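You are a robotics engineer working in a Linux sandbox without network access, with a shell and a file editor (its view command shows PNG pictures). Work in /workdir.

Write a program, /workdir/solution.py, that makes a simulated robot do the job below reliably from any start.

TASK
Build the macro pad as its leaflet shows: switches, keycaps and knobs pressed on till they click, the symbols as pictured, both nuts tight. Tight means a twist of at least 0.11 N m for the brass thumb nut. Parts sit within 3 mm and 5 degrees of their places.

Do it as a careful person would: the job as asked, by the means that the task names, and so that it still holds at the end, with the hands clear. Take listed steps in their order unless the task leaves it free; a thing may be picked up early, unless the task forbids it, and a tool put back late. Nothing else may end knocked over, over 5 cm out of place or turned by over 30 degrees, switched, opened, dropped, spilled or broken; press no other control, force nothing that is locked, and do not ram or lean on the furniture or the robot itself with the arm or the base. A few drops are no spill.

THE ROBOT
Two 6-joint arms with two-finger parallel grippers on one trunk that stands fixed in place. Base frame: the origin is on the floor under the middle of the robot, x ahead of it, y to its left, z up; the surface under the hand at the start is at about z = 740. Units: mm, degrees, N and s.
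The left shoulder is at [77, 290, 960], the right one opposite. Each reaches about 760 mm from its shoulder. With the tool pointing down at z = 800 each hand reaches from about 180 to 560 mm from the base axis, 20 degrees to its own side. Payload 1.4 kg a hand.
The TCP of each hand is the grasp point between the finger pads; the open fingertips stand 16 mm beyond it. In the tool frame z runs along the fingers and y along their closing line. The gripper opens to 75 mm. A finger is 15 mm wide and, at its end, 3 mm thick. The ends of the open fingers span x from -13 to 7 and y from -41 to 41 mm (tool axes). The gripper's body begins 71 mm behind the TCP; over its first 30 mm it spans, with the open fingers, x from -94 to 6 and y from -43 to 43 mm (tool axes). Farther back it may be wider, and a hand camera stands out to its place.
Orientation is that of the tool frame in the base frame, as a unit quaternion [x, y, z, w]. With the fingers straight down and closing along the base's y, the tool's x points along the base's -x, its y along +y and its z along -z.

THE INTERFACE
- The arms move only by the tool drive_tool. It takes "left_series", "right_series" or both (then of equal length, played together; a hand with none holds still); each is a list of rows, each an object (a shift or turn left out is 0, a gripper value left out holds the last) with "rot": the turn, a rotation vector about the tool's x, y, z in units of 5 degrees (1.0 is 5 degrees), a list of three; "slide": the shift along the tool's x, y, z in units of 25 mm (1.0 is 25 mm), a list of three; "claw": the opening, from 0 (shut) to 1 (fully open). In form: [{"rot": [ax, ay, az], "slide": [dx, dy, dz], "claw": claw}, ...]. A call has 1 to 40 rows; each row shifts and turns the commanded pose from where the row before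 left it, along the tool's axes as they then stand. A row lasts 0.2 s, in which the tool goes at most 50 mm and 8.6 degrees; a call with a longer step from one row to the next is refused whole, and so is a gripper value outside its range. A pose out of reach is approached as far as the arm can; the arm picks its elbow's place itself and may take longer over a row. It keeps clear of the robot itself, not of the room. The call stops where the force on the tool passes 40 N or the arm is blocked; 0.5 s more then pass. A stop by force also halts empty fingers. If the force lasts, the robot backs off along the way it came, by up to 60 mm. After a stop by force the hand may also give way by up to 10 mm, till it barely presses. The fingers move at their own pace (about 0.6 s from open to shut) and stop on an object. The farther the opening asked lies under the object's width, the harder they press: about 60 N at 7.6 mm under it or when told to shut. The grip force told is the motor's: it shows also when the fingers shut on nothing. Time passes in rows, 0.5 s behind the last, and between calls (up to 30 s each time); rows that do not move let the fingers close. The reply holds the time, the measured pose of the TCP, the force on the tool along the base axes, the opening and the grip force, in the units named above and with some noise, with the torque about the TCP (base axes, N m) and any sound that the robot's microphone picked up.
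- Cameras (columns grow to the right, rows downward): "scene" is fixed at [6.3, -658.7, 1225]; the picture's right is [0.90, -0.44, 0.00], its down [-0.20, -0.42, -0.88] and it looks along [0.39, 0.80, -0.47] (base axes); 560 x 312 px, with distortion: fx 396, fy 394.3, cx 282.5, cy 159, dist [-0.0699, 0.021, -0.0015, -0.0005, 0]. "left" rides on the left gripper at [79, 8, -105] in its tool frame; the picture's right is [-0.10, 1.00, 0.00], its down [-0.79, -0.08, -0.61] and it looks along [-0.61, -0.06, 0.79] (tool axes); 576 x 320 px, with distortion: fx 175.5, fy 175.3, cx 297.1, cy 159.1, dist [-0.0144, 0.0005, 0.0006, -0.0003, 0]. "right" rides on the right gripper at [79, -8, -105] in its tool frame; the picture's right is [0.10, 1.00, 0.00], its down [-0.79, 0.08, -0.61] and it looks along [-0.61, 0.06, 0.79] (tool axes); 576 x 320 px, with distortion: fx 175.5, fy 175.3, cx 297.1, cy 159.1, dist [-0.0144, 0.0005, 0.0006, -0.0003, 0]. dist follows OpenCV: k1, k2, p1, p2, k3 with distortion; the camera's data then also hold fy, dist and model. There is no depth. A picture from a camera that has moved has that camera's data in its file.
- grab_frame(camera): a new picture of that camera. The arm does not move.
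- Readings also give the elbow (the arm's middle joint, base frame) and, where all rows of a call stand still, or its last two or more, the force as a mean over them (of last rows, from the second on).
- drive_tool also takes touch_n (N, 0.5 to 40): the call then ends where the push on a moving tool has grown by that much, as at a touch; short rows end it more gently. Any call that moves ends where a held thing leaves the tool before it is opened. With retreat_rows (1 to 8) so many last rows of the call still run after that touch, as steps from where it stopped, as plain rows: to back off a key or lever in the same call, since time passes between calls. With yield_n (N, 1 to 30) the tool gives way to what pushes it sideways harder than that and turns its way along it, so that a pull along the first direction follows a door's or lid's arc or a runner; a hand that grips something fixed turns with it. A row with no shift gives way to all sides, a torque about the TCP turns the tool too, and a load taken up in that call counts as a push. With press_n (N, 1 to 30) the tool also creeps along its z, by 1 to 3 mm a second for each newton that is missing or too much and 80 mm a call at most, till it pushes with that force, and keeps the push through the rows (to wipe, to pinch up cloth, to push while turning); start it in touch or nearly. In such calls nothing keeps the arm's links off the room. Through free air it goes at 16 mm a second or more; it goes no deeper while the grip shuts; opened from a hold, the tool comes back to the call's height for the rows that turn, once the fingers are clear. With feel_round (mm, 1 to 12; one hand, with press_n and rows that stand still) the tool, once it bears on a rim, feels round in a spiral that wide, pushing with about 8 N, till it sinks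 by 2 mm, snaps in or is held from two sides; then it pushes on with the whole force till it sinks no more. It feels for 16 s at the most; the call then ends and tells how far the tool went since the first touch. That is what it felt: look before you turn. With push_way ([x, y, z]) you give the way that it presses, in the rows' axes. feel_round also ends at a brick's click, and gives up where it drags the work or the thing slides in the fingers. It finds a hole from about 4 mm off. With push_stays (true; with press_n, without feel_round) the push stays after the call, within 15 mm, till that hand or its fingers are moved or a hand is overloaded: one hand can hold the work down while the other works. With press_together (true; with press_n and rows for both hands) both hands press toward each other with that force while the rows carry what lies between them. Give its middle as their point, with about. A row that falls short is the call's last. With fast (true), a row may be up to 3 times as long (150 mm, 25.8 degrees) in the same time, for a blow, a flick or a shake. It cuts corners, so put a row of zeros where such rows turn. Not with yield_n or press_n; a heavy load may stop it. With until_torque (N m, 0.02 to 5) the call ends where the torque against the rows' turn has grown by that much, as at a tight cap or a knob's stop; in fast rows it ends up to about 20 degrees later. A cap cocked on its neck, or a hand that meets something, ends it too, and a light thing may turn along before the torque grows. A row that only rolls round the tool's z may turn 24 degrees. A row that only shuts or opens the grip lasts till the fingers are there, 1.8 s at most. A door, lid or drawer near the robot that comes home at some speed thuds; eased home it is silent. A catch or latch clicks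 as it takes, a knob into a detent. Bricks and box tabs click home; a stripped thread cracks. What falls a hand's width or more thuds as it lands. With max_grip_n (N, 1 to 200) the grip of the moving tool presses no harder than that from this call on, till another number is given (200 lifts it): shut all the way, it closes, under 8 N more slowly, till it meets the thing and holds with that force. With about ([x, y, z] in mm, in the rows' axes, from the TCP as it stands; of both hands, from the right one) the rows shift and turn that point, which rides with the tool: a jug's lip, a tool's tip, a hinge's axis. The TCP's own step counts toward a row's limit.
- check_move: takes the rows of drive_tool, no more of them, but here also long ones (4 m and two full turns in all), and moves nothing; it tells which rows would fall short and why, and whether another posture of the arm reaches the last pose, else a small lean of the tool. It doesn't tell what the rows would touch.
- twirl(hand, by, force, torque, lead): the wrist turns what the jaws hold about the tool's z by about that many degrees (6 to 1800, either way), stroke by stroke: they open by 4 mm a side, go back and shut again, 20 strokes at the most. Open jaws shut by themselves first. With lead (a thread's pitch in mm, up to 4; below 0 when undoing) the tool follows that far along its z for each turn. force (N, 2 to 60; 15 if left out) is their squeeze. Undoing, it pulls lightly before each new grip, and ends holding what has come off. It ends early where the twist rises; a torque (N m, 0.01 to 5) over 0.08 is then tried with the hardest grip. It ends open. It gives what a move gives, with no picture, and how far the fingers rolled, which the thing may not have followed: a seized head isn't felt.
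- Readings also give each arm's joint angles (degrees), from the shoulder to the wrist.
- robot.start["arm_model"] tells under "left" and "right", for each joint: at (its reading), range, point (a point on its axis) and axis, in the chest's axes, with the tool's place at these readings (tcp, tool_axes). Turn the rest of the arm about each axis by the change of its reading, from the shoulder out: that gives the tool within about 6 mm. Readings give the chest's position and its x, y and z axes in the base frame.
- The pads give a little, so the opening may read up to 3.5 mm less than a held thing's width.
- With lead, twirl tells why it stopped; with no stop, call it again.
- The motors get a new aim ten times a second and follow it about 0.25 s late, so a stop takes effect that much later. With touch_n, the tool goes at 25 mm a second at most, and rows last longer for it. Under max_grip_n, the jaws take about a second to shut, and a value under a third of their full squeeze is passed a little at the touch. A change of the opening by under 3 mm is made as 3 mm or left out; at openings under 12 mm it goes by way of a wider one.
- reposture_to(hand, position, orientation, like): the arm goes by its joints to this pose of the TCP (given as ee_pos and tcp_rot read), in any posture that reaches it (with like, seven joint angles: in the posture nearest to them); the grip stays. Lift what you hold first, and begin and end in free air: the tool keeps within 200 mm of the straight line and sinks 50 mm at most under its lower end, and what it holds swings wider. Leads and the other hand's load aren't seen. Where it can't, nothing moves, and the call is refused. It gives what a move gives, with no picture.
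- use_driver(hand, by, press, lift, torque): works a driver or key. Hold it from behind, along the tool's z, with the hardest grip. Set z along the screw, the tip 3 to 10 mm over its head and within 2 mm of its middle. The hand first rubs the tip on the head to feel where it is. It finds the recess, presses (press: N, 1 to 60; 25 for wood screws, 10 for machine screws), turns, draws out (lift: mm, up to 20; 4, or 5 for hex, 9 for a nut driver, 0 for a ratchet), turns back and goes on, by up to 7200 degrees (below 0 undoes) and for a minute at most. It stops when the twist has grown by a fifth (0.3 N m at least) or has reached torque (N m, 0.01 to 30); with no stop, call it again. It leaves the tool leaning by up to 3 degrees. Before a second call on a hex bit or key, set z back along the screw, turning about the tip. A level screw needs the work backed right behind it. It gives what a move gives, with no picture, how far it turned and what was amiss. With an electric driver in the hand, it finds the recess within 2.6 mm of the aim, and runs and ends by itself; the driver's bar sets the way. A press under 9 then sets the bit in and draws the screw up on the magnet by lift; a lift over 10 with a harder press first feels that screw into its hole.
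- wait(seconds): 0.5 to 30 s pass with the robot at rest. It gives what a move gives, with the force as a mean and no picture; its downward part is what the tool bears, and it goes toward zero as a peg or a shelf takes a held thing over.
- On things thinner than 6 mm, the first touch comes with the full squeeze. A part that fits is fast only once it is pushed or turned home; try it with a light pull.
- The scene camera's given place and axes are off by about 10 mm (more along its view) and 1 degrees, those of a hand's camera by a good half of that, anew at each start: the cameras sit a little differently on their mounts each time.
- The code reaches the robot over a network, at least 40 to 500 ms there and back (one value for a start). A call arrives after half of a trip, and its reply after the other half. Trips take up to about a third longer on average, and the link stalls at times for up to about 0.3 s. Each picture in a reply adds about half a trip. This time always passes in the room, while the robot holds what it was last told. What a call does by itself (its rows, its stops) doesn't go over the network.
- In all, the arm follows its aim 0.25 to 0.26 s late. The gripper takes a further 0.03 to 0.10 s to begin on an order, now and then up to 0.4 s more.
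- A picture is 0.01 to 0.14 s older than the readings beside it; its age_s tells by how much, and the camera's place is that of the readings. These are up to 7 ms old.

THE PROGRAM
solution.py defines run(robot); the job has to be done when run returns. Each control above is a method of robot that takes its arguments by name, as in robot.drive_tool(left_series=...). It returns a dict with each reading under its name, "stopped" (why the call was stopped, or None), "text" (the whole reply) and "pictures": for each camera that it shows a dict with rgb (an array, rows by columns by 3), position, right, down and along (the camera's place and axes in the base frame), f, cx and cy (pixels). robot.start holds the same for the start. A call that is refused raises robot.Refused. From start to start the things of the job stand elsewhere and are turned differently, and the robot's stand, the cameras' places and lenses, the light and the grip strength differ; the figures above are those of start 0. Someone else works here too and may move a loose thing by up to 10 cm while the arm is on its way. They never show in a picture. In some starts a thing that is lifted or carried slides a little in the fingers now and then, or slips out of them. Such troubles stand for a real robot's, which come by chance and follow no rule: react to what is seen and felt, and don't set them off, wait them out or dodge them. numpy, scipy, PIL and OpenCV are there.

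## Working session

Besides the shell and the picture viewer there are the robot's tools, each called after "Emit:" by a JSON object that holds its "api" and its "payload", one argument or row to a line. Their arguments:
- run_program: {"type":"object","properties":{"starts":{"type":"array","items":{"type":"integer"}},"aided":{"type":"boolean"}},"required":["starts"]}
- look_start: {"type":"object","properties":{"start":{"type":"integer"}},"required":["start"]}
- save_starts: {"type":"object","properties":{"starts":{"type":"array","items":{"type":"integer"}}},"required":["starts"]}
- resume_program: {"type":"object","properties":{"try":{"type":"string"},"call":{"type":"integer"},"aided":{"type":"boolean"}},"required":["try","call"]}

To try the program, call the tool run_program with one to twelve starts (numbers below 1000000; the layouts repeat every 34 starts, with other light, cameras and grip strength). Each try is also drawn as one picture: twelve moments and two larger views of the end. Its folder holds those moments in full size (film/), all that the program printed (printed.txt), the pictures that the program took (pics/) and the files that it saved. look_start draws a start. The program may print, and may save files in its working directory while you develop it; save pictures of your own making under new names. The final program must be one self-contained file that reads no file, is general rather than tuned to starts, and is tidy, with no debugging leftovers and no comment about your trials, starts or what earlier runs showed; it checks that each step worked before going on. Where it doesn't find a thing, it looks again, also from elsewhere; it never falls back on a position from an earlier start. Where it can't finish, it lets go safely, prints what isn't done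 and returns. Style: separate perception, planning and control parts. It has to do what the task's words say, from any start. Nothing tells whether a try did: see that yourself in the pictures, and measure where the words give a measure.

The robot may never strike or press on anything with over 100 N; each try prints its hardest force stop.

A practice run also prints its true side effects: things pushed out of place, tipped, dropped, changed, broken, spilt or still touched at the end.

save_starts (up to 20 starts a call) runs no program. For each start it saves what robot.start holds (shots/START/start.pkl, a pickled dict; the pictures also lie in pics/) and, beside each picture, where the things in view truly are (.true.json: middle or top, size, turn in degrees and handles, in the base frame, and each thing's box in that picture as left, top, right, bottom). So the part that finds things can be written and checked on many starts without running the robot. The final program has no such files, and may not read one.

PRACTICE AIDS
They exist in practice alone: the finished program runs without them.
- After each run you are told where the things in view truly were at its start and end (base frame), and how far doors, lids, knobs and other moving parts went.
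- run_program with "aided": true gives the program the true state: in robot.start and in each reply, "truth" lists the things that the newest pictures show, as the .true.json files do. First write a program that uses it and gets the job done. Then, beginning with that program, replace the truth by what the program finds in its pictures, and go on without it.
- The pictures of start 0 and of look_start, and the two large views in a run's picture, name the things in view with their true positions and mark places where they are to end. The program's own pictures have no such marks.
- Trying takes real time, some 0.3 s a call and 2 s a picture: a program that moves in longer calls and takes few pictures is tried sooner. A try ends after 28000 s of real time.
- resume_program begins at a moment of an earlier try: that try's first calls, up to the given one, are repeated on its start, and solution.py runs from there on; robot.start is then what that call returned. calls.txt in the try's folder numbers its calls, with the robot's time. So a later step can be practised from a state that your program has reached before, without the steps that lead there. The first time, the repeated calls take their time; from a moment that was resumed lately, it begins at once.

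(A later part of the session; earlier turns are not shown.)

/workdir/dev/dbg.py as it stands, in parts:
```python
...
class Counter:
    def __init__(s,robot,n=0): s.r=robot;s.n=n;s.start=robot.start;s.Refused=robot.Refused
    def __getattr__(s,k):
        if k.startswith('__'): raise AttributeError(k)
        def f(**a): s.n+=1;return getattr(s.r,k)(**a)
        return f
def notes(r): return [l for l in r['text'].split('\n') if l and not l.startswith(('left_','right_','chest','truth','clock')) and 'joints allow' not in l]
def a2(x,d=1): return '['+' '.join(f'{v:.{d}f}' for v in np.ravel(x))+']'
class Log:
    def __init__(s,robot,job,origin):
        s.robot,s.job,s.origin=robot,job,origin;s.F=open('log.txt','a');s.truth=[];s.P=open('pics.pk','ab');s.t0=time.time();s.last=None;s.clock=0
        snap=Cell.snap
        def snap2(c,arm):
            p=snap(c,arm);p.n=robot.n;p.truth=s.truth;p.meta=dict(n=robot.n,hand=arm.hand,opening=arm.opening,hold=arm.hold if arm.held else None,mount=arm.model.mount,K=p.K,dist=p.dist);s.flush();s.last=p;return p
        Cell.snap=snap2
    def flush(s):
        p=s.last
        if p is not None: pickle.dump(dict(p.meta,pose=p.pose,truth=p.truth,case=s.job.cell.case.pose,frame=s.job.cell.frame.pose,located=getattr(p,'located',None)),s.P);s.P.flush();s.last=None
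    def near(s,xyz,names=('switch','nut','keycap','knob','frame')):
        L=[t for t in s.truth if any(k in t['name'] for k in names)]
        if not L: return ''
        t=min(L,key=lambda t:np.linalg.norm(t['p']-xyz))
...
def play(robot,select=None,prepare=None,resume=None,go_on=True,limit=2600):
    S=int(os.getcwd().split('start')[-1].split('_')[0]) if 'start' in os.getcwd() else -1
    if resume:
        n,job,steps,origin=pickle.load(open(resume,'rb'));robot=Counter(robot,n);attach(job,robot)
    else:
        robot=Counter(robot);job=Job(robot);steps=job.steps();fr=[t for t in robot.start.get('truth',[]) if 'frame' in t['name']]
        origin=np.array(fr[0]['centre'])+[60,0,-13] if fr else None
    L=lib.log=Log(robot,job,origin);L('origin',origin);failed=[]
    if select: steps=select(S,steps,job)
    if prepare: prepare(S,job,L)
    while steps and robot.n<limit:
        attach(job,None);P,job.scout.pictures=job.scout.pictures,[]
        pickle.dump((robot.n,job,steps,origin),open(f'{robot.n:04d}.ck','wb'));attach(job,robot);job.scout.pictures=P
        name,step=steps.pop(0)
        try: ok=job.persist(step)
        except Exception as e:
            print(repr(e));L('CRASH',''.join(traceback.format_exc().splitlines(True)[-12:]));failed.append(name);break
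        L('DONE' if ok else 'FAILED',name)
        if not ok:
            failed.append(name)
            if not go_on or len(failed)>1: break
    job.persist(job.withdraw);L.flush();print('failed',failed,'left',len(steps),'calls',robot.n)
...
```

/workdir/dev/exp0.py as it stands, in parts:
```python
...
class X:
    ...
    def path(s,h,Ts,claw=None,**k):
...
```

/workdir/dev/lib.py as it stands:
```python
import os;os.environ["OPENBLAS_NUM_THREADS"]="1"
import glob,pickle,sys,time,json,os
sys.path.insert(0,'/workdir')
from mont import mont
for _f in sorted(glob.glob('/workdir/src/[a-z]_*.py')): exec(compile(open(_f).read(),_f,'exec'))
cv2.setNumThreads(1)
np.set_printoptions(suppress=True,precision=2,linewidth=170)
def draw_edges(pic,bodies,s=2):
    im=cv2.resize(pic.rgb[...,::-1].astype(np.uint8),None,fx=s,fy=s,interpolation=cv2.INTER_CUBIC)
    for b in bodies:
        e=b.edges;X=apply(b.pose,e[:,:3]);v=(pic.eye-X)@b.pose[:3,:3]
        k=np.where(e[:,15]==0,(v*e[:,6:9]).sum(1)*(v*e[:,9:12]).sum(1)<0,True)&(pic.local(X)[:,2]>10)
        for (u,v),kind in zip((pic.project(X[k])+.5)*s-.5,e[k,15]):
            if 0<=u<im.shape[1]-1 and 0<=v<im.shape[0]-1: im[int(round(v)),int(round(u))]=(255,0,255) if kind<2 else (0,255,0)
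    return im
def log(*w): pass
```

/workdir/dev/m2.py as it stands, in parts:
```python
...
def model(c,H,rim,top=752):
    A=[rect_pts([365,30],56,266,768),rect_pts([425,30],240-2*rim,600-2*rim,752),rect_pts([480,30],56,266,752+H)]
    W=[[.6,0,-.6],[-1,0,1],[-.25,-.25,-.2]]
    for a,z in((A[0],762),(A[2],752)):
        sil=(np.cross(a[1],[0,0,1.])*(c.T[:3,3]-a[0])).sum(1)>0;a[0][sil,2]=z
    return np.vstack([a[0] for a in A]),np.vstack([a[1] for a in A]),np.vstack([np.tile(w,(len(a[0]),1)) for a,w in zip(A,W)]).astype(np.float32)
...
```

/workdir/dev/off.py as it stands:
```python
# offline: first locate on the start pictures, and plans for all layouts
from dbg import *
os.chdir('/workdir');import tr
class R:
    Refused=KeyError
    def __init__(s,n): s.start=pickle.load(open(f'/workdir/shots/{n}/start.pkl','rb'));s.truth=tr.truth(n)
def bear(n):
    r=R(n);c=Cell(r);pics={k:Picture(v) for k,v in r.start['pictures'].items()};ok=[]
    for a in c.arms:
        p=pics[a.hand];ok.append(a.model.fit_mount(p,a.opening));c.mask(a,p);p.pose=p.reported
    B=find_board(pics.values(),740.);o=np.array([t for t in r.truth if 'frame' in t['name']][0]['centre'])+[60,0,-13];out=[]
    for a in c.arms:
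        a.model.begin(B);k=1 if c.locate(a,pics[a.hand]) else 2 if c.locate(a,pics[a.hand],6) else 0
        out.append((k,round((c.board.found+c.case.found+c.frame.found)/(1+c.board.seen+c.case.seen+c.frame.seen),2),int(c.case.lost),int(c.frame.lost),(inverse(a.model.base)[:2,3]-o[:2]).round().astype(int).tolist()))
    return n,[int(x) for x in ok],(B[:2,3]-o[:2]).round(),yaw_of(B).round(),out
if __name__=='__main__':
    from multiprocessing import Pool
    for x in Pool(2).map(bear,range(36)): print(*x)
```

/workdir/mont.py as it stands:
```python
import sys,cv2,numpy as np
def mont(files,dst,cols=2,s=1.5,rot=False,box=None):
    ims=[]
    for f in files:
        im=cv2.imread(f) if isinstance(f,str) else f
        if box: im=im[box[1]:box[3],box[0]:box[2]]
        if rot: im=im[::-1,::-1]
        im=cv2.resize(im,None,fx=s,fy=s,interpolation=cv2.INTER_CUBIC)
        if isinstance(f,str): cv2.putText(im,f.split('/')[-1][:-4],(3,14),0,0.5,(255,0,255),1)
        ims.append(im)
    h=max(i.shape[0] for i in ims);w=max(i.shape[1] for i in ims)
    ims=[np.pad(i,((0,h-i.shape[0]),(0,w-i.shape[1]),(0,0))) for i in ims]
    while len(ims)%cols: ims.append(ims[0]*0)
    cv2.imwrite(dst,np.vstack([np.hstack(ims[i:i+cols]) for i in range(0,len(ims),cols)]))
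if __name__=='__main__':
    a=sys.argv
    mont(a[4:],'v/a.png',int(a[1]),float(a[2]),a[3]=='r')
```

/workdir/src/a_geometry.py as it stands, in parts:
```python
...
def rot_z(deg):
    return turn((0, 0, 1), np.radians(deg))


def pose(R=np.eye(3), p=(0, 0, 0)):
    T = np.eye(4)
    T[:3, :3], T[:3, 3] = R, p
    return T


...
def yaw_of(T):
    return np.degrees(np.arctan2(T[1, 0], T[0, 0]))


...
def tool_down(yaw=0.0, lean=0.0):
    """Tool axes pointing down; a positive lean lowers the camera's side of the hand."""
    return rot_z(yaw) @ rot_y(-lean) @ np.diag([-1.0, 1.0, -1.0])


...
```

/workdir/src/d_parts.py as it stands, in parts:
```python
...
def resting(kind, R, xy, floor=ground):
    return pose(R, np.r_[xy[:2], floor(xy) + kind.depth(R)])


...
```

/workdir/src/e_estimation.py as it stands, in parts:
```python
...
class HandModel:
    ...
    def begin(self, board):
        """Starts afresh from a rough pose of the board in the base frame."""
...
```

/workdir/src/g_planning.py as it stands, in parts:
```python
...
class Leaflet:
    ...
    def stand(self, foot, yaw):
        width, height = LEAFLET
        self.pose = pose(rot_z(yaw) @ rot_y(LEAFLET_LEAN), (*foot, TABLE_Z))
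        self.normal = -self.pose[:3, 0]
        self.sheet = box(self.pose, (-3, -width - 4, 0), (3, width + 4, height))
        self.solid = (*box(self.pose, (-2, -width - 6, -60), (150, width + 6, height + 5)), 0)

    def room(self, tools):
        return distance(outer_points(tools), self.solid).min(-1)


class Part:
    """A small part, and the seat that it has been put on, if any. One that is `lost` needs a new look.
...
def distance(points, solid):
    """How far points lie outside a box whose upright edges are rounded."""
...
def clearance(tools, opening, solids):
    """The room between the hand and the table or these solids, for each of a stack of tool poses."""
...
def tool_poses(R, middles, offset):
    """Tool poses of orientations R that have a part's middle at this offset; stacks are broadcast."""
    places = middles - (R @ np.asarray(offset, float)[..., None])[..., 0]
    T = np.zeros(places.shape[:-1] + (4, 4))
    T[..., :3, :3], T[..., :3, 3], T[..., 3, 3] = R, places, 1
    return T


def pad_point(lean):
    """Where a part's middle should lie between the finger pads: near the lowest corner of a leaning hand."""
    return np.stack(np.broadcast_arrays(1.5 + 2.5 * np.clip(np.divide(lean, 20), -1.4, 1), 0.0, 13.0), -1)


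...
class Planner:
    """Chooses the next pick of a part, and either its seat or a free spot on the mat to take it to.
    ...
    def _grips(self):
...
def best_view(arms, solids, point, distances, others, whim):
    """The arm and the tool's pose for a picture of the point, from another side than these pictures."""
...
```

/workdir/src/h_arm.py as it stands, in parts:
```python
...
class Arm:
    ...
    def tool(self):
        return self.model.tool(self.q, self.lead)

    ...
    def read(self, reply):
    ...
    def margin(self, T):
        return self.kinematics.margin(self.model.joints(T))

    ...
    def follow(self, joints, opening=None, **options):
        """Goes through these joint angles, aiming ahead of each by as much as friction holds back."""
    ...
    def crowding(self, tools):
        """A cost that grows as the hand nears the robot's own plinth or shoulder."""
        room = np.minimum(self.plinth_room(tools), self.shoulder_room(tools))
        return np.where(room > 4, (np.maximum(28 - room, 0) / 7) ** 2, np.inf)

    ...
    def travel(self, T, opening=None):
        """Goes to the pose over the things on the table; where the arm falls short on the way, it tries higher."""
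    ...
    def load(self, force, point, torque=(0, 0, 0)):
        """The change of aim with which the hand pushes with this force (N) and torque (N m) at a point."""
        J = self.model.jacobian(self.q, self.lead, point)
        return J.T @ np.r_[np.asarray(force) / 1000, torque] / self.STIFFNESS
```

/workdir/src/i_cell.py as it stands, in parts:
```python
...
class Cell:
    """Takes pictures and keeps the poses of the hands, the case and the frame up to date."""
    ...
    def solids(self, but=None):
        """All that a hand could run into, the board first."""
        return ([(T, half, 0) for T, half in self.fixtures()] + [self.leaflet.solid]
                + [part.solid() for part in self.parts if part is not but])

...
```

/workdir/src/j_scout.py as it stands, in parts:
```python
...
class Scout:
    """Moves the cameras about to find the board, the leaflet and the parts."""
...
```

```bash
cd /workdir/dev; cat > gm.py <<'E'
from off import *
def gmap(n,foot,yaws=(0,30,60)):
    r=R(n);j=Job(r);c=j.cell;o=np.array([t for t in r.truth if 'frame' in t['name']][0]['centre'])+[60,0,-13]
    for a in c.arms: a.model.begin(pose(p=o))
    c.leaflet.stand((foot,0),0);out=[f'{n} {o} foot {foot}']
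    Y=np.arange(450,-451,-30)
    for x in list(range(300,119,-20))+[-130,-150,-170,-190,-210,-230,-250]:
        row='';row2=''
        for y in Y:
            if distance(np.array([x,y,-5.]),c.leaflet.solid)<12: row+=' ';row2+=' ';continue
            k=0
            for yaw in yaws:
                p=Part([(500,KEYCAPS[0],resting(KEYCAPS[0],rot_z(yaw),np.array([x,y,0.])))])
                P=Planner.__new__(Planner);P.arms,P.solids,P.part,P.kind,P.whim=c.arms,c.solids(),p,p.kind,j.whim
                k+=next(P._grips(),None) is not None
            row+=str(k)
            row2+='+' if best_view(c.arms,c.solids(),np.array([x,y,-4.]),Scout.CLOSE,[],j.whim)[0] else '.'
        out.append(f'{x:4d} {row}   {row2}')
    return '\n'.join(out)
if __name__=='__main__':
    from multiprocessing import Pool
    for x in Pool(2).starmap(gmap,[(19,203),(18,203),(0,220),(5,230)]): print(x)
E
time python gm.py; grep -h "" ../runs/036_start*/printed.txt | head -20
```

```text
19 [475. -70. 752.] foot 203
 300 00000000               00000000   ........               ........
 280 00000000               00000000   ........               ........
 260 03333300               00000000   ........               ........
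 240 33333330               00333300   ........               ........
 220 33333333               33333333   .++++...               ++......
 200 33333333               33333333   ++++++++               ++++++..
 180 3333333333330000033333333333333   +++++++++++.....+++++++++++++++
 160 3333333333333033333333333333333   ++++++++++++..+++++++++++++++++
 140 3333333333333333333333333333333   +++++++++++++++++++++++++++++++
 120 3333330000000000000000000333333   +++++++++++++++++++++++++++++++
-130 3333333333333333333333333333333   +++++++++++++++++++++++++++++++
-150 3333333333333333333333333333333   +++++++++++++++++++++++++++++++
-170 3333333333333333333333333333333   +++++++++++++++++++++++++++++++
-190 3333333333333333333333333333333   +++++++++++++++++++++++++++++++
-210 3333333333333333333333333333333   +++++++++++++++++++++++++++++++
-230 3333333333333333333333333333333   +++++++++++++++++++++++++++++++
-250 3333333333333333333333333333333   +++++++++++++++++++++++++++++++
18 [525. -20. 752.] foot 203
 300 00000000               00000000   ........               ........
 280 00000000               00000000   ........               ........
 260 00000000               00000000   ........               ........
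 240 00000000               00000000   ........               ........
 220 00000000               00000000   ........               ........
 200 33333300               00333330   ........               ........
 180 3333333300000000000000333333333   ...............................
 160 3333333333300000003333333333333   .++++++++............++++++++..
 140 3333333333333000033333333333333   +++++++++++.......+++++++++++++
 120 3333330000000000000000000333333   +++++++++++++...+++++++++++++++
-130 3333333333333333333333333333333   +++++++++++++++++++++++++++++++
-150 3333333333333333333333333333333   +++++++++++++++++++++++++++++++
-170 3333333333333333333333333333333   +++++++++++++++++++++++++++++++
-190 3333333333333333333333333333333   +++++++++++++++++++++++++++++++
-210 3333333333333333333333333333333   +++++++++++++++++++++++++++++++
-230 3333333333333333333333333333333   +++++++++++++++++++++++++++++++
-250 3333333333333333333333333333333   +++++++++++++++++++++++++++++++
0 [425.  30. 752.] foot 220
 300 00333330               03333333   ........               ........
 280 33333330               03333333   ........               ........
 260 33333333               33333333   ...+++++               .++++++.
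 240 33333333               33333333   ++++++++               ++++++++
 220 33333333               33333333   ++++++++               ++++++++
 200 3333333333333333033333333333333   ++++++++++++++++.++++++++++++++
 180 3333333333333333333333333333333   +++++++++++++++++++++++++++++++
 160 3333333333333333333333333333333   +++++++++++++++++++++++++++++++
 140 3333333333333333333333333333333   +++++++++++++++++++++++++++++++
 120 3333330000000000000000000333333   +++++++++++++++++++++++++++++++
-130 3333333333333333333333333333333   +++++++++++++++++++++++++++++++
-150 3333333333333333333333333333333   +++++++++++++++++++++++++++++++
-170 3333333333333333333333333333333   +++++++++++++++++++++++++++++++
-190 3333333333333333333333333333333   +++++++++++++++++++++++++++++++
-210 3333333333333333333333333333333   +++++++++++++++++++++++++++++++
-230 3333333333333333333333333333333   +++++++++++++++++++++++++++++++
-250 1111111111111111111111111111111   ++++++.+++++++++++++++++++.++++
5 [375.  80. 752.] foot 230
 300 33333330               03333333   ...+++..               ..++++++
 280 33333333               33333333   .++++++.               .+++++++
 260 33333333               33333333   ++++++++               ++++++++
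 240 33333333               33333333   ++++++++               ++++++++
 220 33333333               33333333   ++++++++               ++++++++
 200 3333333333333333333333333333333   +++++++++++++++++++++++++++++++
 180 3333333333333333333333333333333   +++++++++++++++++++++++++++++++
 160 3333333333333333333333333333333   +++++++++++++++++++++++++++++++
 140 3333333333333333333333333333333   +++++++++++++++++++++++++++++++
 120 3333330000000000000000000333333   +++++++++++++++++++++++++++++++
-130 3333333333333333333333333333333   +++++++++++++++++++++++++++++++
-150 3333333333333333333333333333333   +++++++++++++++++++++++++++++++
-170 3333333333333333333333333333333   +++++++++++++++++++++++++++++++
-190 1111111111111111111111111111111   +++++++++++++++++++++++++++++++
-210 0000000000000000000000000000000   +++++++...+++++++++++++++++...+
-230 0000000000000000000000000000000   ...............................
-250 0000000000000000000000000000000   ...............................
trying again: the switch does not lie well in the fingers
trying again: the switch is not where it was
trying again: the fingers do not get round the switch
failed [] left 0 calls 1218
trying again: the knob is not where it was
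failed [] left 0 calls 1069
trying again: the switch does not go in
trying again: no switch is to be found
trying again: the switch does not lie well in the fingers
trying again: no switch is to be found
trying again: no switch is to be found
trying again: no switch is to be found
trying again: no switch is to be found
trying again: no switch is to be found
trying again: no switch is to be found
failed ['switch 5'] left 10 calls 2698
trying again: the red keycap is not where it was
trying again: the green keycap is not where it was
failed [] left 0 calls 1130
trying again: something has slipped out of the fingers
real	2m52.646s
user	5m21.412s
sys	0m0.168s
```

```bash
cd /workdir; python - <<'E'
import sys
sys.path.insert(0,'dev')
from dbg import *
import glob
for d in sorted(glob.glob('runs/03[3-6]_start*')):
    c=sorted(glob.glob(d+'/*.ck'))
    if len(c)>1:
        try:
            n,job,steps,o=pickle.load(open(c[1],'rb'));print(d,o,job.cell.leaflet.pose[:2,3],round(yaw_of(job.cell.leaflet.pose)))
        except Exception as e: print(d,e)
E
```

```text
runs/033_start0 [425.  30. 752.] [225.  -5.] -1
runs/033_start10 [475.  30. 752.] [219. -25.] 8
runs/033_start15 [375.  80. 752.] [226.   9.] 1
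runs/033_start17 [375. -20. 752.] [236. -12.] 1
runs/033_start26 [425. -70. 752.] [232.  12.] 0
runs/033_start32 [375. -20. 752.] [239.   4.] -5
runs/035_start10 [475.  30. 752.] [219. -25.] 8
runs/035_start15 [375.  80. 752.] [224.   9.] 1
runs/035_start17 [375. -20. 752.] [236. -10.] 1
runs/035_start26 [425. -70. 752.] [232.  12.] 0
runs/035_start29 [375. -20. 752.] [239.  56.] -6
runs/035_start4 [475. -20. 752.] [203.   8.] 7
runs/035_start6 [375. -20. 752.] [218. -21.] -4
runs/035_start8 [425. -70. 752.] [225.  -3.] 4
runs/036_start0 [425.  30. 752.] [225.  -5.] -1
runs/036_start15 [375.  80. 752.] [225.   9.] 1
runs/036_start19 [475. -70. 752.] [203.  -6.] 4
runs/036_start22 [425.  30. 752.] [234.   9.] 7
runs/036_start29 [375. -20. 752.] [239.  56.] -6
runs/036_start4 [475. -20. 752.] [203.   8.] 7
```

```bash
cd /workdir/dev; cat > far.py <<'E'
from off import *
n=18
r=R(n);j=Job(r);c=j.cell;o=np.array([t for t in r.truth if 'frame' in t['name']][0]['centre'])+[60,0,-13]
for a in c.arms: a.model.begin(pose(p=o))
c.leaflet.stand((203,0),0)
print([(t['name'],(np.array(t['centre'])-o).round().tolist(),t['yaw']) for t in r.truth if t['centre'][0]>640])
a=c.arms[1];print(np.abs(a.kinematics.links),a.kinematics.wrist,np.degrees(a.kinematics.low),np.degrees(a.kinematics.high),np.degrees(a.kinematics.offsets))
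t=[t for t in r.truth if 'white' in t['name']][0];P=np.array(t['centre'])-o
for cx in (55,17):
  c.case.pose=pose(p=(cx,0,20))
  for yaw in (0,10,20,30,40):
    row=''
    for lean in (25,30,34,38,42,45,48):
        T=tool_poses(tool_down(yaw,lean),P,pad_point(lean)+[0,0,1.4])
        row+=f' | l{lean} m{a.margin(T):5.0f} c{clearance(T[None],24,c.solids())[0]:5.1f}'
    print(cx,yaw,row)
E
python far.py
```

```text
[('red keycap', [176.0, -286.0, -6.0], -43.0), ('white keycap', [155.0, -35.0, -6.0], 49.0)]
[ 45.51 263.97 252.26  74.08] [ -44.06   -0.02 -166.22] [-148.  -88.    2.  -88.    2. -118.] [173. 118. 175.  88. 178. 118.] [-0.02 89.99 13.79 76.39 -0.    0.  ]
55 0  | l25 m  -46 c  3.3 | l30 m  -35 c  3.1 | l34 m  -28 c  3.0 | l38 m  -21 c  2.9 | l42 m  -14 c  2.8 | l45 m    5 c -4.2 | l48 m   17 c-11.7
55 10  | l25 m  -44 c  3.3 | l30 m  -33 c  3.1 | l34 m  -25 c  3.0 | l38 m  -18 c -2.1 | l42 m   -3 c -0.8 | l45 m   14 c -4.2 | l48 m   23 c-11.7
55 20  | l25 m  -43 c  3.3 | l30 m  -33 c  3.1 | l34 m  -24 c  2.6 | l38 m  -17 c -7.0 | l42 m    3 c-11.3 | l45 m   17 c -9.8 | l48 m   26 c-11.7
55 30  | l25 m  -44 c  3.3 | l30 m  -33 c  0.2 | l34 m  -25 c  0.4 | l38 m  -17 c -7.0 | l42 m    1 c-12.0 | l45 m   15 c -9.8 | l48 m   24 c-11.7
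55 40  | l25 m  -45 c  3.3 | l30 m  -35 c  3.1 | l34 m  -27 c  2.6 | l38 m  -20 c -7.0 | l42 m  -13 c-10.2 | l45 m    9 c -9.7 | l48 m   19 c-11.7
17 0  | l25 m  -46 c  3.3 | l30 m  -35 c  3.1 | l34 m  -28 c  2.6 | l38 m  -21 c -7.0 | l42 m  -14 c-16.8 | l45 m    5 c -9.8 | l48 m   17 c-11.7
17 10  | l25 m  -44 c  3.3 | l30 m  -33 c -3.9 | l34 m  -25 c -8.1 | l38 m  -18 c -7.0 | l42 m   -3 c-16.8 | l45 m   14 c -9.8 | l48 m   23 c-11.7
17 20  | l25 m  -43 c  3.3 | l30 m  -33 c  3.1 | l34 m  -24 c  2.6 | l38 m  -17 c -7.0 | l42 m    3 c-16.8 | l45 m   17 c -9.8 | l48 m   26 c-11.7
17 30  | l25 m  -44 c  3.3 | l30 m  -33 c -0.5 | l34 m  -25 c -2.6 | l38 m  -17 c -7.0 | l42 m    1 c-16.8 | l45 m   15 c -9.8 | l48 m   24 c-11.7
17 40  | l25 m  -45 c  3.3 | l30 m  -35 c  3.1 | l34 m  -27 c  2.6 | l38 m  -20 c -7.0 | l42 m  -13 c-16.8 | l45 m    9 c -9.8 | l48 m   19 c-11.7
```

```bash
cd /workdir; ls runs/036_start19 | head -30; sed -n 400,404p runs/036_start19/calls.txt | cut -c1-400; du -sh runs; df -h /workdir | tail -1; cat dev/bd.py; cd dev; python bd.py 2>&1 | head -40
```

```text
0000.ck
0020.ck
0289.ck
0359.ck
0421.ck
0471.ck
0527.ck
0757.ck
calls.txt
film
film.png
log.txt
pics
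pics.pk
printed.txt
solution.py
400 1324.1 s grab_frame
401 1326.6 s drive_tool
402 1326.8 s grab_frame
403 1329.2 s drive_tool
404 1329.4 s grab_frame
3.6G	runs
/dev/vda        252G  5.6G   76G   7% /
from dbg import *
for S,k in ((15,0),(22,0),(29,1)):
  for f in sorted(glob.glob(f'../runs/036_start{S}/*.ck'))[1::2]:
    n,job,steps,origin=pickle.load(open(f,'rb'));a=job.cell.arms[k]
    print(S,n,a.hand,np.degrees(a.band[0]).round(2),np.degrees(a.band[1]).round(2),a.model.x[24:30].round(2))
15 20 left [-0.27 -0.95 -0.9  -0.2  -0.38 -0.33] [0.27 0.95 0.3  0.55 0.38 0.33] [-0.44 -0.07  0.17  0.05 -0.05 -0.  ]
15 163 left [-0.27 -1.   -0.86 -0.31 -0.38 -0.33] [0.27 0.76 0.22 0.49 0.38 0.33] [-0.38 -0.02 -0.05 -0.06 -0.12 -0.05]
15 251 left [-0.27 -1.02 -0.8  -0.3  -0.38 -0.33] [0.27 0.75 0.25 0.3  0.38 0.33] [-0.27 -0.04 -0.03 -0.08 -0.1  -0.06]
15 339 left [-0.27 -0.96 -0.66 -0.12 -0.38 -0.33] [0.27 0.76 0.12 0.32 0.38 0.33] [-0.26 -0.03 -0.02 -0.05 -0.1  -0.08]
15 480 left [-0.23 -0.9  -0.69 -0.21 -0.38 -0.56] [0.25 0.68 0.36 0.42 0.38 0.45] [-0.26 -0.03 -0.02 -0.04 -0.12 -0.09]
15 688 left [-0.23 -1.11 -0.34 -0.61 -0.38 -0.56] [0.25 0.66 0.72 0.13 0.38 0.45] [-0.27 -0.04 -0.02 -0.04 -0.13 -0.06]
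15 815 left [-0.23 -1.21 -0.22 -0.94 -0.38 -0.56] [ 0.25  0.55  1.1  -0.01  0.38  0.45] [-0.3  -0.03 -0.03 -0.04 -0.12 -0.06]
15 969 left [-0.23 -1.27 -0.2  -0.98 -0.38 -0.56] [ 0.25  0.56  1.28 -0.08  0.38  0.45] [-0.31 -0.03 -0.04 -0.04 -0.12 -0.06]
22 21 left [-0.27 -0.95 -0.9  -0.2  -0.38 -0.33] [0.27 0.95 0.3  0.55 0.38 0.33] [-0.34  0.05  0.03  0.02 -0.1  -0.03]
22 161 left [-0.27 -0.99 -0.81 -0.27 -0.38 -0.33] [0.27 0.78 0.26 0.46 0.38 0.33] [-0.49 -0.08  0.   -0.07 -0.16 -0.07]
22 231 left [-0.27 -1.05 -0.73 -0.39 -0.38 -0.33] [0.27 0.74 0.35 0.48 0.38 0.33] [-0.43 -0.1   0.02 -0.05 -0.19 -0.1 ]
22 327 left [-0.27 -1.   -0.66 -0.16 -0.38 -0.33] [0.27 0.77 0.23 0.33 0.38 0.33] [-0.29 -0.1   0.   -0.05 -0.19 -0.09]
22 414 left [-0.27 -1.05 -0.59 -0.38 -0.38 -0.33] [0.27 0.74 0.36 0.29 0.38 0.33] [-0.27 -0.1  -0.01 -0.04 -0.2  -0.1 ]
22 682 left [-0.34 -0.93 -0.87 -0.19 -0.38 -0.62] [0.3  0.79 0.38 0.48 0.38 0.49] [-0.26 -0.1  -0.01 -0.04 -0.19 -0.08]
22 868 left [-0.34 -0.93 -0.79 -0.24 -0.38 -0.62] [0.3  0.74 0.31 0.47 0.38 0.49] [-0.29 -0.1  -0.01 -0.04 -0.19 -0.09]
22 969 left [-0.34 -0.93 -0.79 -0.24 -0.38 -0.62] [0.3  0.74 0.31 0.47 0.38 0.49] [-0.29 -0.1  -0.01 -0.04 -0.19 -0.09]
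22 1097 left [-0.4  -0.93 -0.8  -0.16 -0.38 -0.62] [0.3  0.82 0.22 0.56 0.38 0.49] [-0.32 -0.09 -0.02 -0.05 -0.18 -0.09]
29 20 right [-0.27 -0.95 -0.9  -0.2  -0.38 -0.33] [0.27 0.95 0.3  0.55 0.38 0.33] [-0.46 -0.06  0.06 -0.03 -0.17 -0.03]
29 170 right [-0.27 -0.95 -0.9  -0.25 -0.38 -0.33] [0.27 0.67 0.3  0.55 0.38 0.33] [-0.35 -0.01  0.08 -0.03 -0.02 -0.08]
29 238 right [-0.27 -0.95 -0.9  -0.25 -0.38 -0.33] [0.27 0.67 0.3  0.55 0.38 0.33] [-0.35 -0.01  0.08 -0.03 -0.02 -0.08]
29 339 right [-0.27 -0.95 -0.83 -0.21 -0.38 -0.33] [0.27 0.67 0.28 0.5  0.38 0.33] [-0.44 -0.1   0.   -0.07 -0.11 -0.11]
29 480 right [-0.27 -0.97 -0.75 -0.27 -0.38 -0.33] [0.27 0.65 0.28 0.39 0.38 0.33] [-0.46 -0.1   0.01 -0.07 -0.15 -0.11]
29 700 right [-0.3  -0.81 -1.06 -0.1  -0.38 -0.31] [0.24 0.7  0.14 0.6  0.38 0.63] [-0.48 -0.11  0.01 -0.07 -0.16 -0.1 ]
29 863 right [-0.47 -0.81 -1.32 -0.04 -0.38 -0.31] [0.24 0.88 0.11 0.86 0.38 0.75] [-0.53 -0.11  0.02 -0.04 -0.18 -0.1 ]
29 966 right [-0.47 -1.04 -1.03 -0.24 -0.38 -0.31] [0.24 0.75 0.29 0.37 0.38 0.75] [-0.5  -0.12  0.01 -0.05 -0.18 -0.08]
```

```bash
cd /workdir/dev; python - <<'E'
s=open('dbg.py').read()
s=s.replace("""    def __init__(s,robot,n=0): s.r=robot;s.n=n;s.start=robot.start;s.Refused=robot.Refused
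""","""    def __init__(s,robot,n=0): s.r=robot;s.n=n;s.start=robot.start;s.Refused=robot.Refused;s.limit=10**9;s.end=time.time()+4200
""")
s=s.replace("""        def f(**a): s.n+=1;return getattr(s.r,k)(**a)
""","""        def f(**a):
            s.n+=1
            if s.n>s.limit or time.time()>s.end: s.limit=10**9;s.end+=300;raise TimeoutError('limit')
            return getattr(s.r,k)(**a)
""")
s=s.replace("""        Cell.snap=snap2
""","""        Cell.snap=snap2
        play0=Arm.play;s.M=open('moves.pk','ab')
        def play2(a,aims,opening=None,**o):
            q0,a0=a.q,a.aim;r=play0(a,aims,opening,**o)
            pickle.dump(dict(n=robot.n,hand=a.hand,q0=q0,a0=a0,aims=np.array(aims)[-12:],q=a.q,stopped=r,by=sys._getframe(1).f_code.co_name,held=a.held is not None,band=a.band.copy(),force=a.force,z=a.tool[2,3]),s.M);s.M.flush();return r
        Arm.play=play2
""")
s=s.replace("L=lib.log=Log(robot,job,origin);","robot.limit=limit;L=lib.log=Log(robot,job,origin);")
open('dbg.py','w').write(s)
E
cat > ../solution.py <<'E'
import sys;sys.path.insert(0,'/workdir/dev')
from dbg import *
def roam(job):
    rng=np.random.default_rng(1);cell=job.cell
    for arm in cell.arms:
        cell.use(arm)
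        for i in range(36):
            if i%6==0: T=pose(tool_down(0,15),(0,60*arm.side,70))
            else:
                while True:
                    T=pose(tool_down(rng.uniform(-120,120),rng.uniform(-10,38)),(rng.uniform(-150,130),rng.uniform(-330,330),70))
                    if arm.margin(T)>6 and arm.crowding(T)<3 and arm.leaflet.room(T)>25: break
            arm.travel(T)
            q=arm.q.copy();s=rng.choice([-1,1],6)*np.radians([1.5,2.5,2.5,2.5,2.5,2.5])
            arm.follow([q+s*k for k in (.3,.6,.8,1)]);arm.follow([q+s*k for k in (.7,.4,.2,0)])
    return True
def run(robot): play(robot,lambda S,steps,job:[steps[0],('roam',partial(roam,job))],limit=900)
E
```

```text
(no output)
```

Emit:
{"api": "run_program", "payload": {
  "starts": [15,19],
  "aided": true
}}

```text
start 15: the program crashed; ended at 0 s after 0 calls; force stops 0; side effects: none; picture: runs/037_start15/film.png
truly, at the start (base frame, mm): wooden top frame middle [315.0, 80.0, 765.0], turned -90.0 degrees; key switch middle [320.0, 399.0, 748.0], turned 142.0 degrees; key switch middle [404.0, 344.0, 760.0], turned 123.0 degrees; key switch middle [530.0, 238.0, 748.0], turned -75.0 degrees; key switch middle [491.0, 66.0, 760.0], turned 129.0 degrees; key switch middle [367.0, 113.0, 760.0], turned 142.0 degrees; brass thumb nut middle [349.0, 439.0, 747.0], turned -158.0 degrees; brass thumb nut middle [356.0, 397.0, 747.0], turned -143.0 degrees; white keycap middle [546.0, 113.0, 746.0], turned 25.0 degrees; green keycap middle [535.0, -32.0, 746.0], turned 80.0 degrees; red keycap middle [270.0, -171.0, 758.0], turned -40.0 degrees; blue keycap middle [624.0, -170.0, 746.0], turned -89.0 degrees; yellow keycap middle [492.0, -132.0, 758.0], turned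 -117.0 degrees; encoder knob middle [236.0, -94.0, 748.0], turned -166.0 degrees; encoder knob middle [389.0, -162.0, 760.0], turned -45.0 degrees; macro pad board middle [375.0, 80.0, 751.0], turned -90.0 degrees
truly, at the end (base frame, mm): wooden top frame middle [315.0, 80.0, 765.0], turned -90.0 degrees; key switch middle [320.0, 399.0, 748.0], turned 142.0 degrees; key switch middle [404.0, 344.0, 760.0], turned 123.0 degrees; key switch middle [530.0, 238.0, 748.0], turned -75.0 degrees; key switch middle [491.0, 66.0, 760.0], turned 129.0 degrees; key switch middle [367.0, 113.0, 760.0], turned 142.0 degrees; brass thumb nut middle [349.0, 439.0, 747.0], turned -158.0 degrees; brass thumb nut middle [356.0, 397.0, 747.0], turned -143.0 degrees; white keycap middle [546.0, 113.0, 746.0], turned 25.0 degrees; green keycap middle [535.0, -32.0, 746.0], turned 80.0 degrees; red keycap middle [270.0, -171.0, 758.0], turned -40.0 degrees; blue keycap middle [624.0, -170.0, 746.0], turned -89.0 degrees; yellow keycap middle [492.0, -132.0, 758.0], turned -117.0 degrees; encoder knob middle [236.0, -94.0, 748.0], turned -166.0 degrees; encoder knob middle [389.0, -162.0, 760.0], turned -45.0 degrees; macro pad board middle [375.0, 80.0, 751.0], turned -90.0 degrees
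Traceback (most recent call last):
  File "solution.py", line 17, in run
    def run(robot): play(robot,lambda S,steps,job:[steps[0],('roam',partial(roam,job))],limit=900)
                    ~~~~^^^^^^^^^^^^^^^^^^^^^^^^^^^^^^^^^^^^^^^^^^^^^^^^^^^^^^^^^^^^^^^^^^^^^^^^^^
  File "/workdir/dev/dbg.py", line 75, in play
    pickle.dump((robot.n,job,steps,origin),open(f'{robot.n:04d}.ck','wb'));attach(job,robot);job.scout.pictures=P
    ~~~~~~~~~~~^^^^^^^^^^^^^^^^^^^^^^^^^^^^^^^^^^^^^^^^^^^^^^^^^^^^^^^^^^^
_pickle.PicklingError: Can't pickle <function roam at 0x7fb12a742840>: import of module '<run_path>' failed

start 19: the program crashed; ended at 0 s after 0 calls; force stops 0; side effects: none; picture: runs/037_start19/film.png
truly, at the start (base frame, mm): wooden top frame middle [415.0, -70.0, 765.0], turned -90.0 degrees; key switch middle [371.0, 164.0, 760.0], turned -12.0 degrees; key switch middle [638.0, 144.0, 748.0], turned -14.0 degrees; key switch middle [437.0, 142.0, 760.0], turned -121.0 degrees; key switch middle [335.0, -60.0, 748.0], turned -25.0 degrees; key switch middle [318.0, 55.0, 748.0], turned 31.0 degrees; brass thumb nut middle [509.0, 89.0, 759.0], turned -13.0 degrees; brass thumb nut middle [499.0, 252.0, 747.0], turned 90.0 degrees; white keycap middle [619.0, -6.0, 746.0], turned 33.0 degrees; green keycap middle [357.0, -262.0, 758.0], turned -101.0 degrees; red keycap middle [441.0, -365.0, 758.0], turned 139.0 degrees; blue keycap middle [385.0, -431.0, 746.0], turned 32.0 degrees; yellow keycap middle [630.0, -411.0, 746.0], turned 173.0 degrees; encoder knob middle [474.0, -115.0, 760.0], turned -135.0 degrees; encoder knob middle [607.0, -325.0, 748.0], turned -92.0 degrees; macro pad board middle [475.0, -70.0, 751.0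], turned -90.0 degrees
truly, at the end (base frame, mm): wooden top frame middle [415.0, -70.0, 765.0], turned -90.0 degrees; key switch middle [371.0, 164.0, 760.0], turned -12.0 degrees; key switch middle [638.0, 144.0, 748.0], turned -14.0 degrees; key switch middle [437.0, 142.0, 760.0], turned -121.0 degrees; key switch middle [335.0, -60.0, 748.0], turned -25.0 degrees; key switch middle [318.0, 55.0, 748.0], turned 31.0 degrees; brass thumb nut middle [509.0, 89.0, 759.0], turned -13.0 degrees; brass thumb nut middle [499.0, 252.0, 747.0], turned 90.0 degrees; white keycap middle [619.0, -6.0, 746.0], turned 33.0 degrees; green keycap middle [357.0, -262.0, 758.0], turned -101.0 degrees; red keycap middle [441.0, -365.0, 758.0], turned 139.0 degrees; blue keycap middle [385.0, -431.0, 746.0], turned 32.0 degrees; yellow keycap middle [630.0, -411.0, 746.0], turned 173.0 degrees; encoder knob middle [474.0, -115.0, 760.0], turned -135.0 degrees; encoder knob middle [607.0, -325.0, 748.0], turned -92.0 degrees; macro pad board middle [475.0, -70.0, 751.0], turned -90.0 degrees
Traceback (most recent call last):
  File "solution.py", line 17, in run
    def run(robot): play(robot,lambda S,steps,job:[steps[0],('roam',partial(roam,job))],limit=900)
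                    ~~~~^^^^^^^^^^^^^^^^^^^^^^^^^^^^^^^^^^^^^^^^^^^^^^^^^^^^^^^^^^^^^^^^^^^^^^^^^^
  File "/workdir/dev/dbg.py", line 75, in play
    pickle.dump((robot.n,job,steps,origin),open(f'{robot.n:04d}.ck','wb'));attach(job,robot);job.scout.pictures=P
    ~~~~~~~~~~~^^^^^^^^^^^^^^^^^^^^^^^^^^^^^^^^^^^^^^^^^^^^^^^^^^^^^^^^^^^
_pickle.PicklingError: Can't pickle <function roam at 0x7ff2ade3a840>: import of module '<run_path>' failed
```

```bash
cd /workdir; sed '$d' solution.py | tail -n +2 > dev/roam.py; cat > solution.py <<'E'
import sys;sys.path.insert(0,'/workdir/dev')
from roam import *
def run(robot): play(robot,lambda S,steps,job:[steps[0],('roam',partial(roam,job))],limit=900)
E
```

```text
(no output)
```

Emit:
{"api": "run_program", "payload": {
  "starts": [15,19],
  "aided": true
}}

```text
start 15: the program ran to its end; ended at 605 s after 244 calls; force stops 0; side effects: none; picture: runs/038_start15/film.png
truly, at the start (base frame, mm): wooden top frame middle [315.0, 80.0, 765.0], turned -90.0 degrees; key switch middle [320.0, 399.0, 748.0], turned 142.0 degrees; key switch middle [404.0, 344.0, 760.0], turned 123.0 degrees; key switch middle [530.0, 238.0, 748.0], turned -75.0 degrees; key switch middle [491.0, 66.0, 760.0], turned 129.0 degrees; key switch middle [367.0, 113.0, 760.0], turned 142.0 degrees; brass thumb nut middle [349.0, 439.0, 747.0], turned -158.0 degrees; brass thumb nut middle [356.0, 397.0, 747.0], turned -143.0 degrees; white keycap middle [546.0, 113.0, 746.0], turned 25.0 degrees; green keycap middle [535.0, -32.0, 746.0], turned 80.0 degrees; red keycap middle [270.0, -171.0, 758.0], turned -40.0 degrees; blue keycap middle [624.0, -170.0, 746.0], turned -89.0 degrees; yellow keycap middle [492.0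, -132.0, 758.0], turned -117.0 degrees; encoder knob middle [236.0, -94.0, 748.0], turned -166.0 degrees; encoder knob middle [389.0, -162.0, 760.0], turned -45.0 degrees; macro pad board middle [375.0, 80.0, 751.0], turned -90.0 degrees
truly, at the end (base frame, mm): wooden top frame middle [315.0, 80.0, 765.0], turned -90.0 degrees; key switch middle [320.0, 399.0, 748.0], turned 142.0 degrees; key switch middle [404.0, 344.0, 760.0], turned 123.0 degrees; key switch middle [530.0, 238.0, 748.0], turned -75.0 degrees; key switch middle [491.0, 66.0, 760.0], turned 129.0 degrees; key switch middle [367.0, 113.0, 760.0], turned 142.0 degrees; brass thumb nut middle [349.0, 439.0, 747.0], turned -158.0 degrees; brass thumb nut middle [356.0, 397.0, 747.0], turned -143.0 degrees; white keycap middle [546.0, 113.0, 746.0], turned 25.0 degrees; green keycap middle [535.0, -32.0, 746.0], turned 80.0 degrees; red keycap middle [270.0, -171.0, 758.0], turned -40.0 degrees; blue keycap middle [624.0, -170.0, 746.0], turned -89.0 degrees; yellow keycap middle [492.0, -132.0, 758.0], turned -117.0 degrees; encoder knob middle [236.0, -94.0, 748.0], turned -166.0 degrees; encoder knob middle [389.0, -162.0, 760.0], turned -45.0 degrees; macro pad board middle [375.0, 80.0, 751.0], turned -90.0 degrees
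failed [] left 0 calls 244

start 19: the program ran to its end; ended at 587 s after 240 calls; force stops 0; side effects: none; picture: runs/038_start19/film.png
truly, at the start (base frame, mm): wooden top frame middle [415.0, -70.0, 765.0], turned -90.0 degrees; key switch middle [371.0, 164.0, 760.0], turned -12.0 degrees; key switch middle [638.0, 144.0, 748.0], turned -14.0 degrees; key switch middle [437.0, 142.0, 760.0], turned -121.0 degrees; key switch middle [335.0, -60.0, 748.0], turned -25.0 degrees; key switch middle [318.0, 55.0, 748.0], turned 31.0 degrees; brass thumb nut middle [509.0, 89.0, 759.0], turned -13.0 degrees; brass thumb nut middle [499.0, 252.0, 747.0], turned 90.0 degrees; white keycap middle [619.0, -6.0, 746.0], turned 33.0 degrees; green keycap middle [357.0, -262.0, 758.0], turned -101.0 degrees; red keycap middle [441.0, -365.0, 758.0], turned 139.0 degrees; blue keycap middle [385.0, -431.0, 746.0], turned 32.0 degrees; yellow keycap middle [630.0, -411.0, 746.0], turned 173.0 degrees; encoder knob middle [474.0, -115.0, 760.0], turned -135.0 degrees; encoder knob middle [607.0, -325.0, 748.0], turned -92.0 degrees; macro pad board middle [475.0, -70.0, 751.0], turned -90.0 degrees
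truly, at the end (base frame, mm): wooden top frame middle [415.0, -70.0, 765.0], turned -90.0 degrees; key switch middle [638.0, 144.0, 748.0], turned -14.0 degrees; key switch middle [437.0, 142.0, 760.0], turned -121.0 degrees; key switch middle [335.0, -60.0, 748.0], turned -25.0 degrees; key switch middle [318.0, 55.0, 748.0], turned 31.0 degrees; brass thumb nut middle [509.0, 89.0, 759.0], turned -13.0 degrees; brass thumb nut middle [499.0, 252.0, 747.0], turned 90.0 degrees; white keycap middle [619.0, -6.0, 746.0], turned 33.0 degrees; green keycap middle [357.0, -262.0, 758.0], turned -101.0 degrees; red keycap middle [441.0, -365.0, 758.0], turned 139.0 degrees; blue keycap middle [385.0, -431.0, 746.0], turned 32.0 degrees; yellow keycap middle [630.0, -411.0, 746.0], turned 173.0 degrees; encoder knob middle [474.0, -115.0, 760.0], turned -135.0 degrees; encoder knob middle [607.0, -325.0, 748.0], turned -92.0 degrees
failed [] left 0 calls 240
```

```bash
cd /workdir/dev; cat > mv.py <<'E'
from lib import *
def moves(run,S):
    M=[]
    with open(f'/workdir/runs/{run:03d}_start{S}/moves.pk','rb') as f:
        while 1:
            try: M.append(pickle.load(f))
            except EOFError: break
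    return M
def pairs(M):
    for i in range(len(M)-1):
        a,b=M[i],M[i+1]
        if len(a['aims'])==4 and len(b['aims'])==4 and a['by']==b['by']=='follow' and not a['stopped'] and not b['stopped']:
            la,lb=np.degrees(a['aims'][-1]-a['q']),np.degrees(b['aims'][-1]-b['q']);s=np.sign(a['q']-b['q'])
            yield a['n'],a['hand'],np.degrees(b['q']),(la+lb)/2,(la-lb)/2*s
if __name__=='__main__':
  for S in (15,19):
    M=moves(38,S);print([(m['n'],m['stopped']) for m in M if m['stopped']])
    for k,(n,h,q,mid,half) in enumerate(pairs(M)):
        if k%6==0 or S==15 and k<24: print(S,n,h[0],q.round().astype(int),'mid',mid,'half',half)
E
python mv.py
```

```text
[]
15 23 l [ 26  28 107  38  95  22] mid [-0.11  0.04 -0.08 -0.09 -0.1  -0.18] half [0.08 0.84 0.3  0.43 0.3  0.29]
15 26 l [ -6  18 123  45  93 100] mid [ 0.07  0.13 -0.29  0.18  0.03  0.02] half [0.28 0.52 0.41 0.37 0.39 0.37]
15 29 l [  6  13 128  38 103  63] mid [-0.   -0.32  0.42 -0.38  0.1  -0.01] half [0.11 0.47 0.51 0.39 0.45 0.11]
15 32 l [ 14  21 121  45  89 -12] mid [ 0.02 -0.13 -0.18  0.1   0.16 -0.04] half [0.23 0.76 0.28 0.47 0.25 0.38]
15 35 l [ 53  55  66  32  72 -26] mid [-0.03 -0.05 -0.13 -0.09 -0.07 -0.02] half [0.33 0.91 0.35 0.4  0.47 0.31]
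15 38 l [ 18  46  77  61  69 -89] mid [ 0.01 -0.29  0.28 -0.3  -0.05  0.01] half [0.23 0.93 0.19 0.22 0.47 0.36]
15 41 l [ 26  28 107  37  95  22] mid [-0.05 -0.25  0.21 -0.31  0.05  0.  ] half [0.33 0.85 0.25 0.45 0.26 0.26]
15 44 l [-16   6 139  41  88  54] mid [ 0.05 -0.06 -0.05  0.15  0.13  0.11] half [0.16 0.38 0.21 0.48 0.42 0.37]
15 47 l [ 18  45  82  66  95 -38] mid [ 0.08 -0.12  0.03  0.   -0.    0.01] half [0.2  1.03 0.2  0.26 0.39 0.5 ]
15 50 l [ 32  13 134  10 103  21] mid [-0.01 -0.07  0.07 -0.24  0.13 -0.01] half [0.21 0.66 0.19 0.26 0.55 0.24]
15 53 l [ 33   9 134  33  85 -26] mid [-0.01 -0.26  0.04 -0.07 -0.03 -0.1 ] half [0.3  0.42 0.22 0.23 0.55 0.44]
15 56 l [  0  17 128  11  81 -17] mid [ 0.1  -0.26  0.03  0.08  0.04  0.03] half [0.36 0.5  0.25 0.71 0.4  0.51]
15 59 l [ 25  28 108  37  95  22] mid [ 0.08  0.   -0.18 -0.02 -0.05  0.07] half [0.27 0.66 0.27 0.58 0.32 0.28]
15 62 l [ 18  38  92  55  87 -87] mid [ 0.03 -0.16 -0.03  0.03  0.04 -0.04] half [0.25 0.99 0.31 0.32 0.37 0.42]
15 65 l [ -2  26 110  40  96  35] mid [-0.23 -0.35  0.03 -0.05 -0.14 -0.02] half [0.33 0.53 0.58 0.57 0.34 0.41]
15 68 l [55 59 55 77 87 20] mid [-0.06 -0.19 -0.16  0.14 -0.03 -0.08] half [0.23 1.08 0.67 0.47 0.49 0.47]
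15 71 l [ 36  33 101  32 117  52] mid [-0.02 -0.05 -0.35  0.06  0.03 -0.09] half [0.23 0.79 0.22 0.51 0.47 0.56]
15 74 l [-22   5 138  31  99  39] mid [-0.02 -0.23  0.06 -0.17 -0.08 -0.  ] half [0.32 0.32 0.43 0.52 0.36 0.32]
15 77 l [ 26  27 108  37  95  22] mid [-0.06 -0.05  0.04 -0.23  0.07 -0.17] half [0.36 0.46 0.22 0.62 0.46 0.34]
15 80 l [-15   0 148  17  57 -60] mid [ 0.   -0.03 -0.21  0.16 -0.03 -0.06] half [0.18 0.49 0.39 0.11 0.59 0.56]
15 83 l [62 47 76 53 95 28] mid [-0.   -0.19 -0.2   0.07  0.14 -0.13] half [0.33 0.81 0.3  0.37 0.4  0.43]
15 86 l [ 26  29 107  29 113  45] mid [-0.13 -0.15 -0.06 -0.2  -0.18 -0.13] half [0.19 0.82 0.35 0.27 0.33 0.25]
15 89 l [  -3   30  107   59   55 -111] mid [-0.13 -0.17 -0.03  0.01 -0.25 -0.13] half [0.24 0.69 0.49 0.17 0.57 0.22]
15 92 l [ 52  67  39  60  80 -25] mid [-0.04  0.06 -0.25 -0.    0.09  0.06] half [0.26 1.23 0.2  0.2  0.43 0.4 ]
15 95 l [ 25  28 108  37  95  22] mid [ 0.14 -0.08 -0.23  0.19  0.25  0.14] half [0.39 0.59 0.22 0.81 0.43 0.4 ]
15 115 l [ 25  28 107  37  95  22] mid [ 0.03 -0.3   0.11 -0.1  -0.    0.01] half [0.22 0.77 0.58 0.42 0.5  0.18]
15 134 r [46 41 84 42 98 46] mid [ 0.1  -0.03 -0.17 -0.03  0.22  0.13] half [0.29 1.01 0.13 0.16 0.45 0.43]
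15 152 r [46 41 84 42 98 46] mid [-0.   -0.1  -0.21  0.03  0.01 -0.04] half [0.34 0.79 0.4  0.42 0.71 0.42]
15 170 r [46 41 84 42 98 45] mid [ 0.09  0.01 -0.23  0.12  0.12  0.1 ] half [0.29 1.01 0.64 0.48 0.55 0.4 ]
15 188 r [46 41 84 42 98 46] mid [-0.    0.09 -0.37  0.26 -0.01  0.09] half [0.41 0.75 0.42 0.45 0.69 0.45]
15 206 r [46 41 83 42 98 46] mid [ 0.09 -0.18 -0.13  0.06  0.14  0.13] half [0.4  0.94 0.63 0.54 0.73 0.58]
15 224 r [46 40 85 41 98 46] mid [-0.14  0.12 -0.48  0.14  0.12 -0.1 ] half [0.39 0.6  0.85 0.53 0.53 0.55]
[]
19 23 l [37 66 39 65 98 32] mid [ 0.06  0.33 -0.87  0.27 -0.05  0.14] half [0.32 1.3  0.05 0.48 0.35 0.57]
19 41 l [37 67 35 68 98 33] mid [-0.11 -0.44  0.82 -0.67  0.04 -0.11] half [ 0.37  0.42  0.34 -0.05  0.21  0.38]
19 59 l [37 67 35 68 99 32] mid [-0.05 -0.46  0.46 -0.3  -0.12 -0.04] half [0.32 1.41 0.78 0.48 0.42 0.51]
19 77 l [37 67 36 67 98 32] mid [-0.05 -0.65  0.59 -0.21  0.01 -0.06] half [0.39 0.72 0.03 0.34 0.53 0.37]
19 95 l [37 67 37 68 98 32] mid [ 0.02  0.1  -0.39  0.11 -0.05  0.04] half [ 0.31  1.38  1.1  -0.49  0.33  0.38]
19 113 l [37 67 36 67 99 32] mid [-0.06 -0.4   0.3  -0.15  0.03  0.01] half [0.18 1.23 0.26 0.47 0.52 0.51]
19 132 r [22 44 80 44 95 19] mid [-0.11 -0.09 -0.27 -0.01 -0.07 -0.07] half [0.28 0.56 0.06 0.74 0.54 0.18]
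19 150 r [22 43 81 43 95 20] mid [-0.12 -0.13 -0.13  0.03 -0.18 -0.14] half [0.23 0.59 0.81 0.32 0.48 0.48]
19 168 r [22 43 82 42 95 19] mid [ 0.04 -0.12 -0.3   0.17 -0.08  0.06] half [0.17 0.73 0.84 0.59 0.51 0.48]
19 186 r [22 43 81 43 94 20] mid [-0.04 -0.15 -0.11  0.1   0.1  -0.09] half [0.18 0.99 0.24 0.39 0.54 0.42]
19 204 r [22 43 81 43 95 20] mid [-0.05 -0.26 -0.03 -0.01 -0.11  0.06] half [0.1  1.11 0.19 0.29 0.55 0.38]
19 222 r [22 43 81 43 95 19] mid [-0.04 -0.22  0.46 -0.31  0.01 -0.12] half [0.26 0.79 0.36 0.43 0.52 0.49]
```

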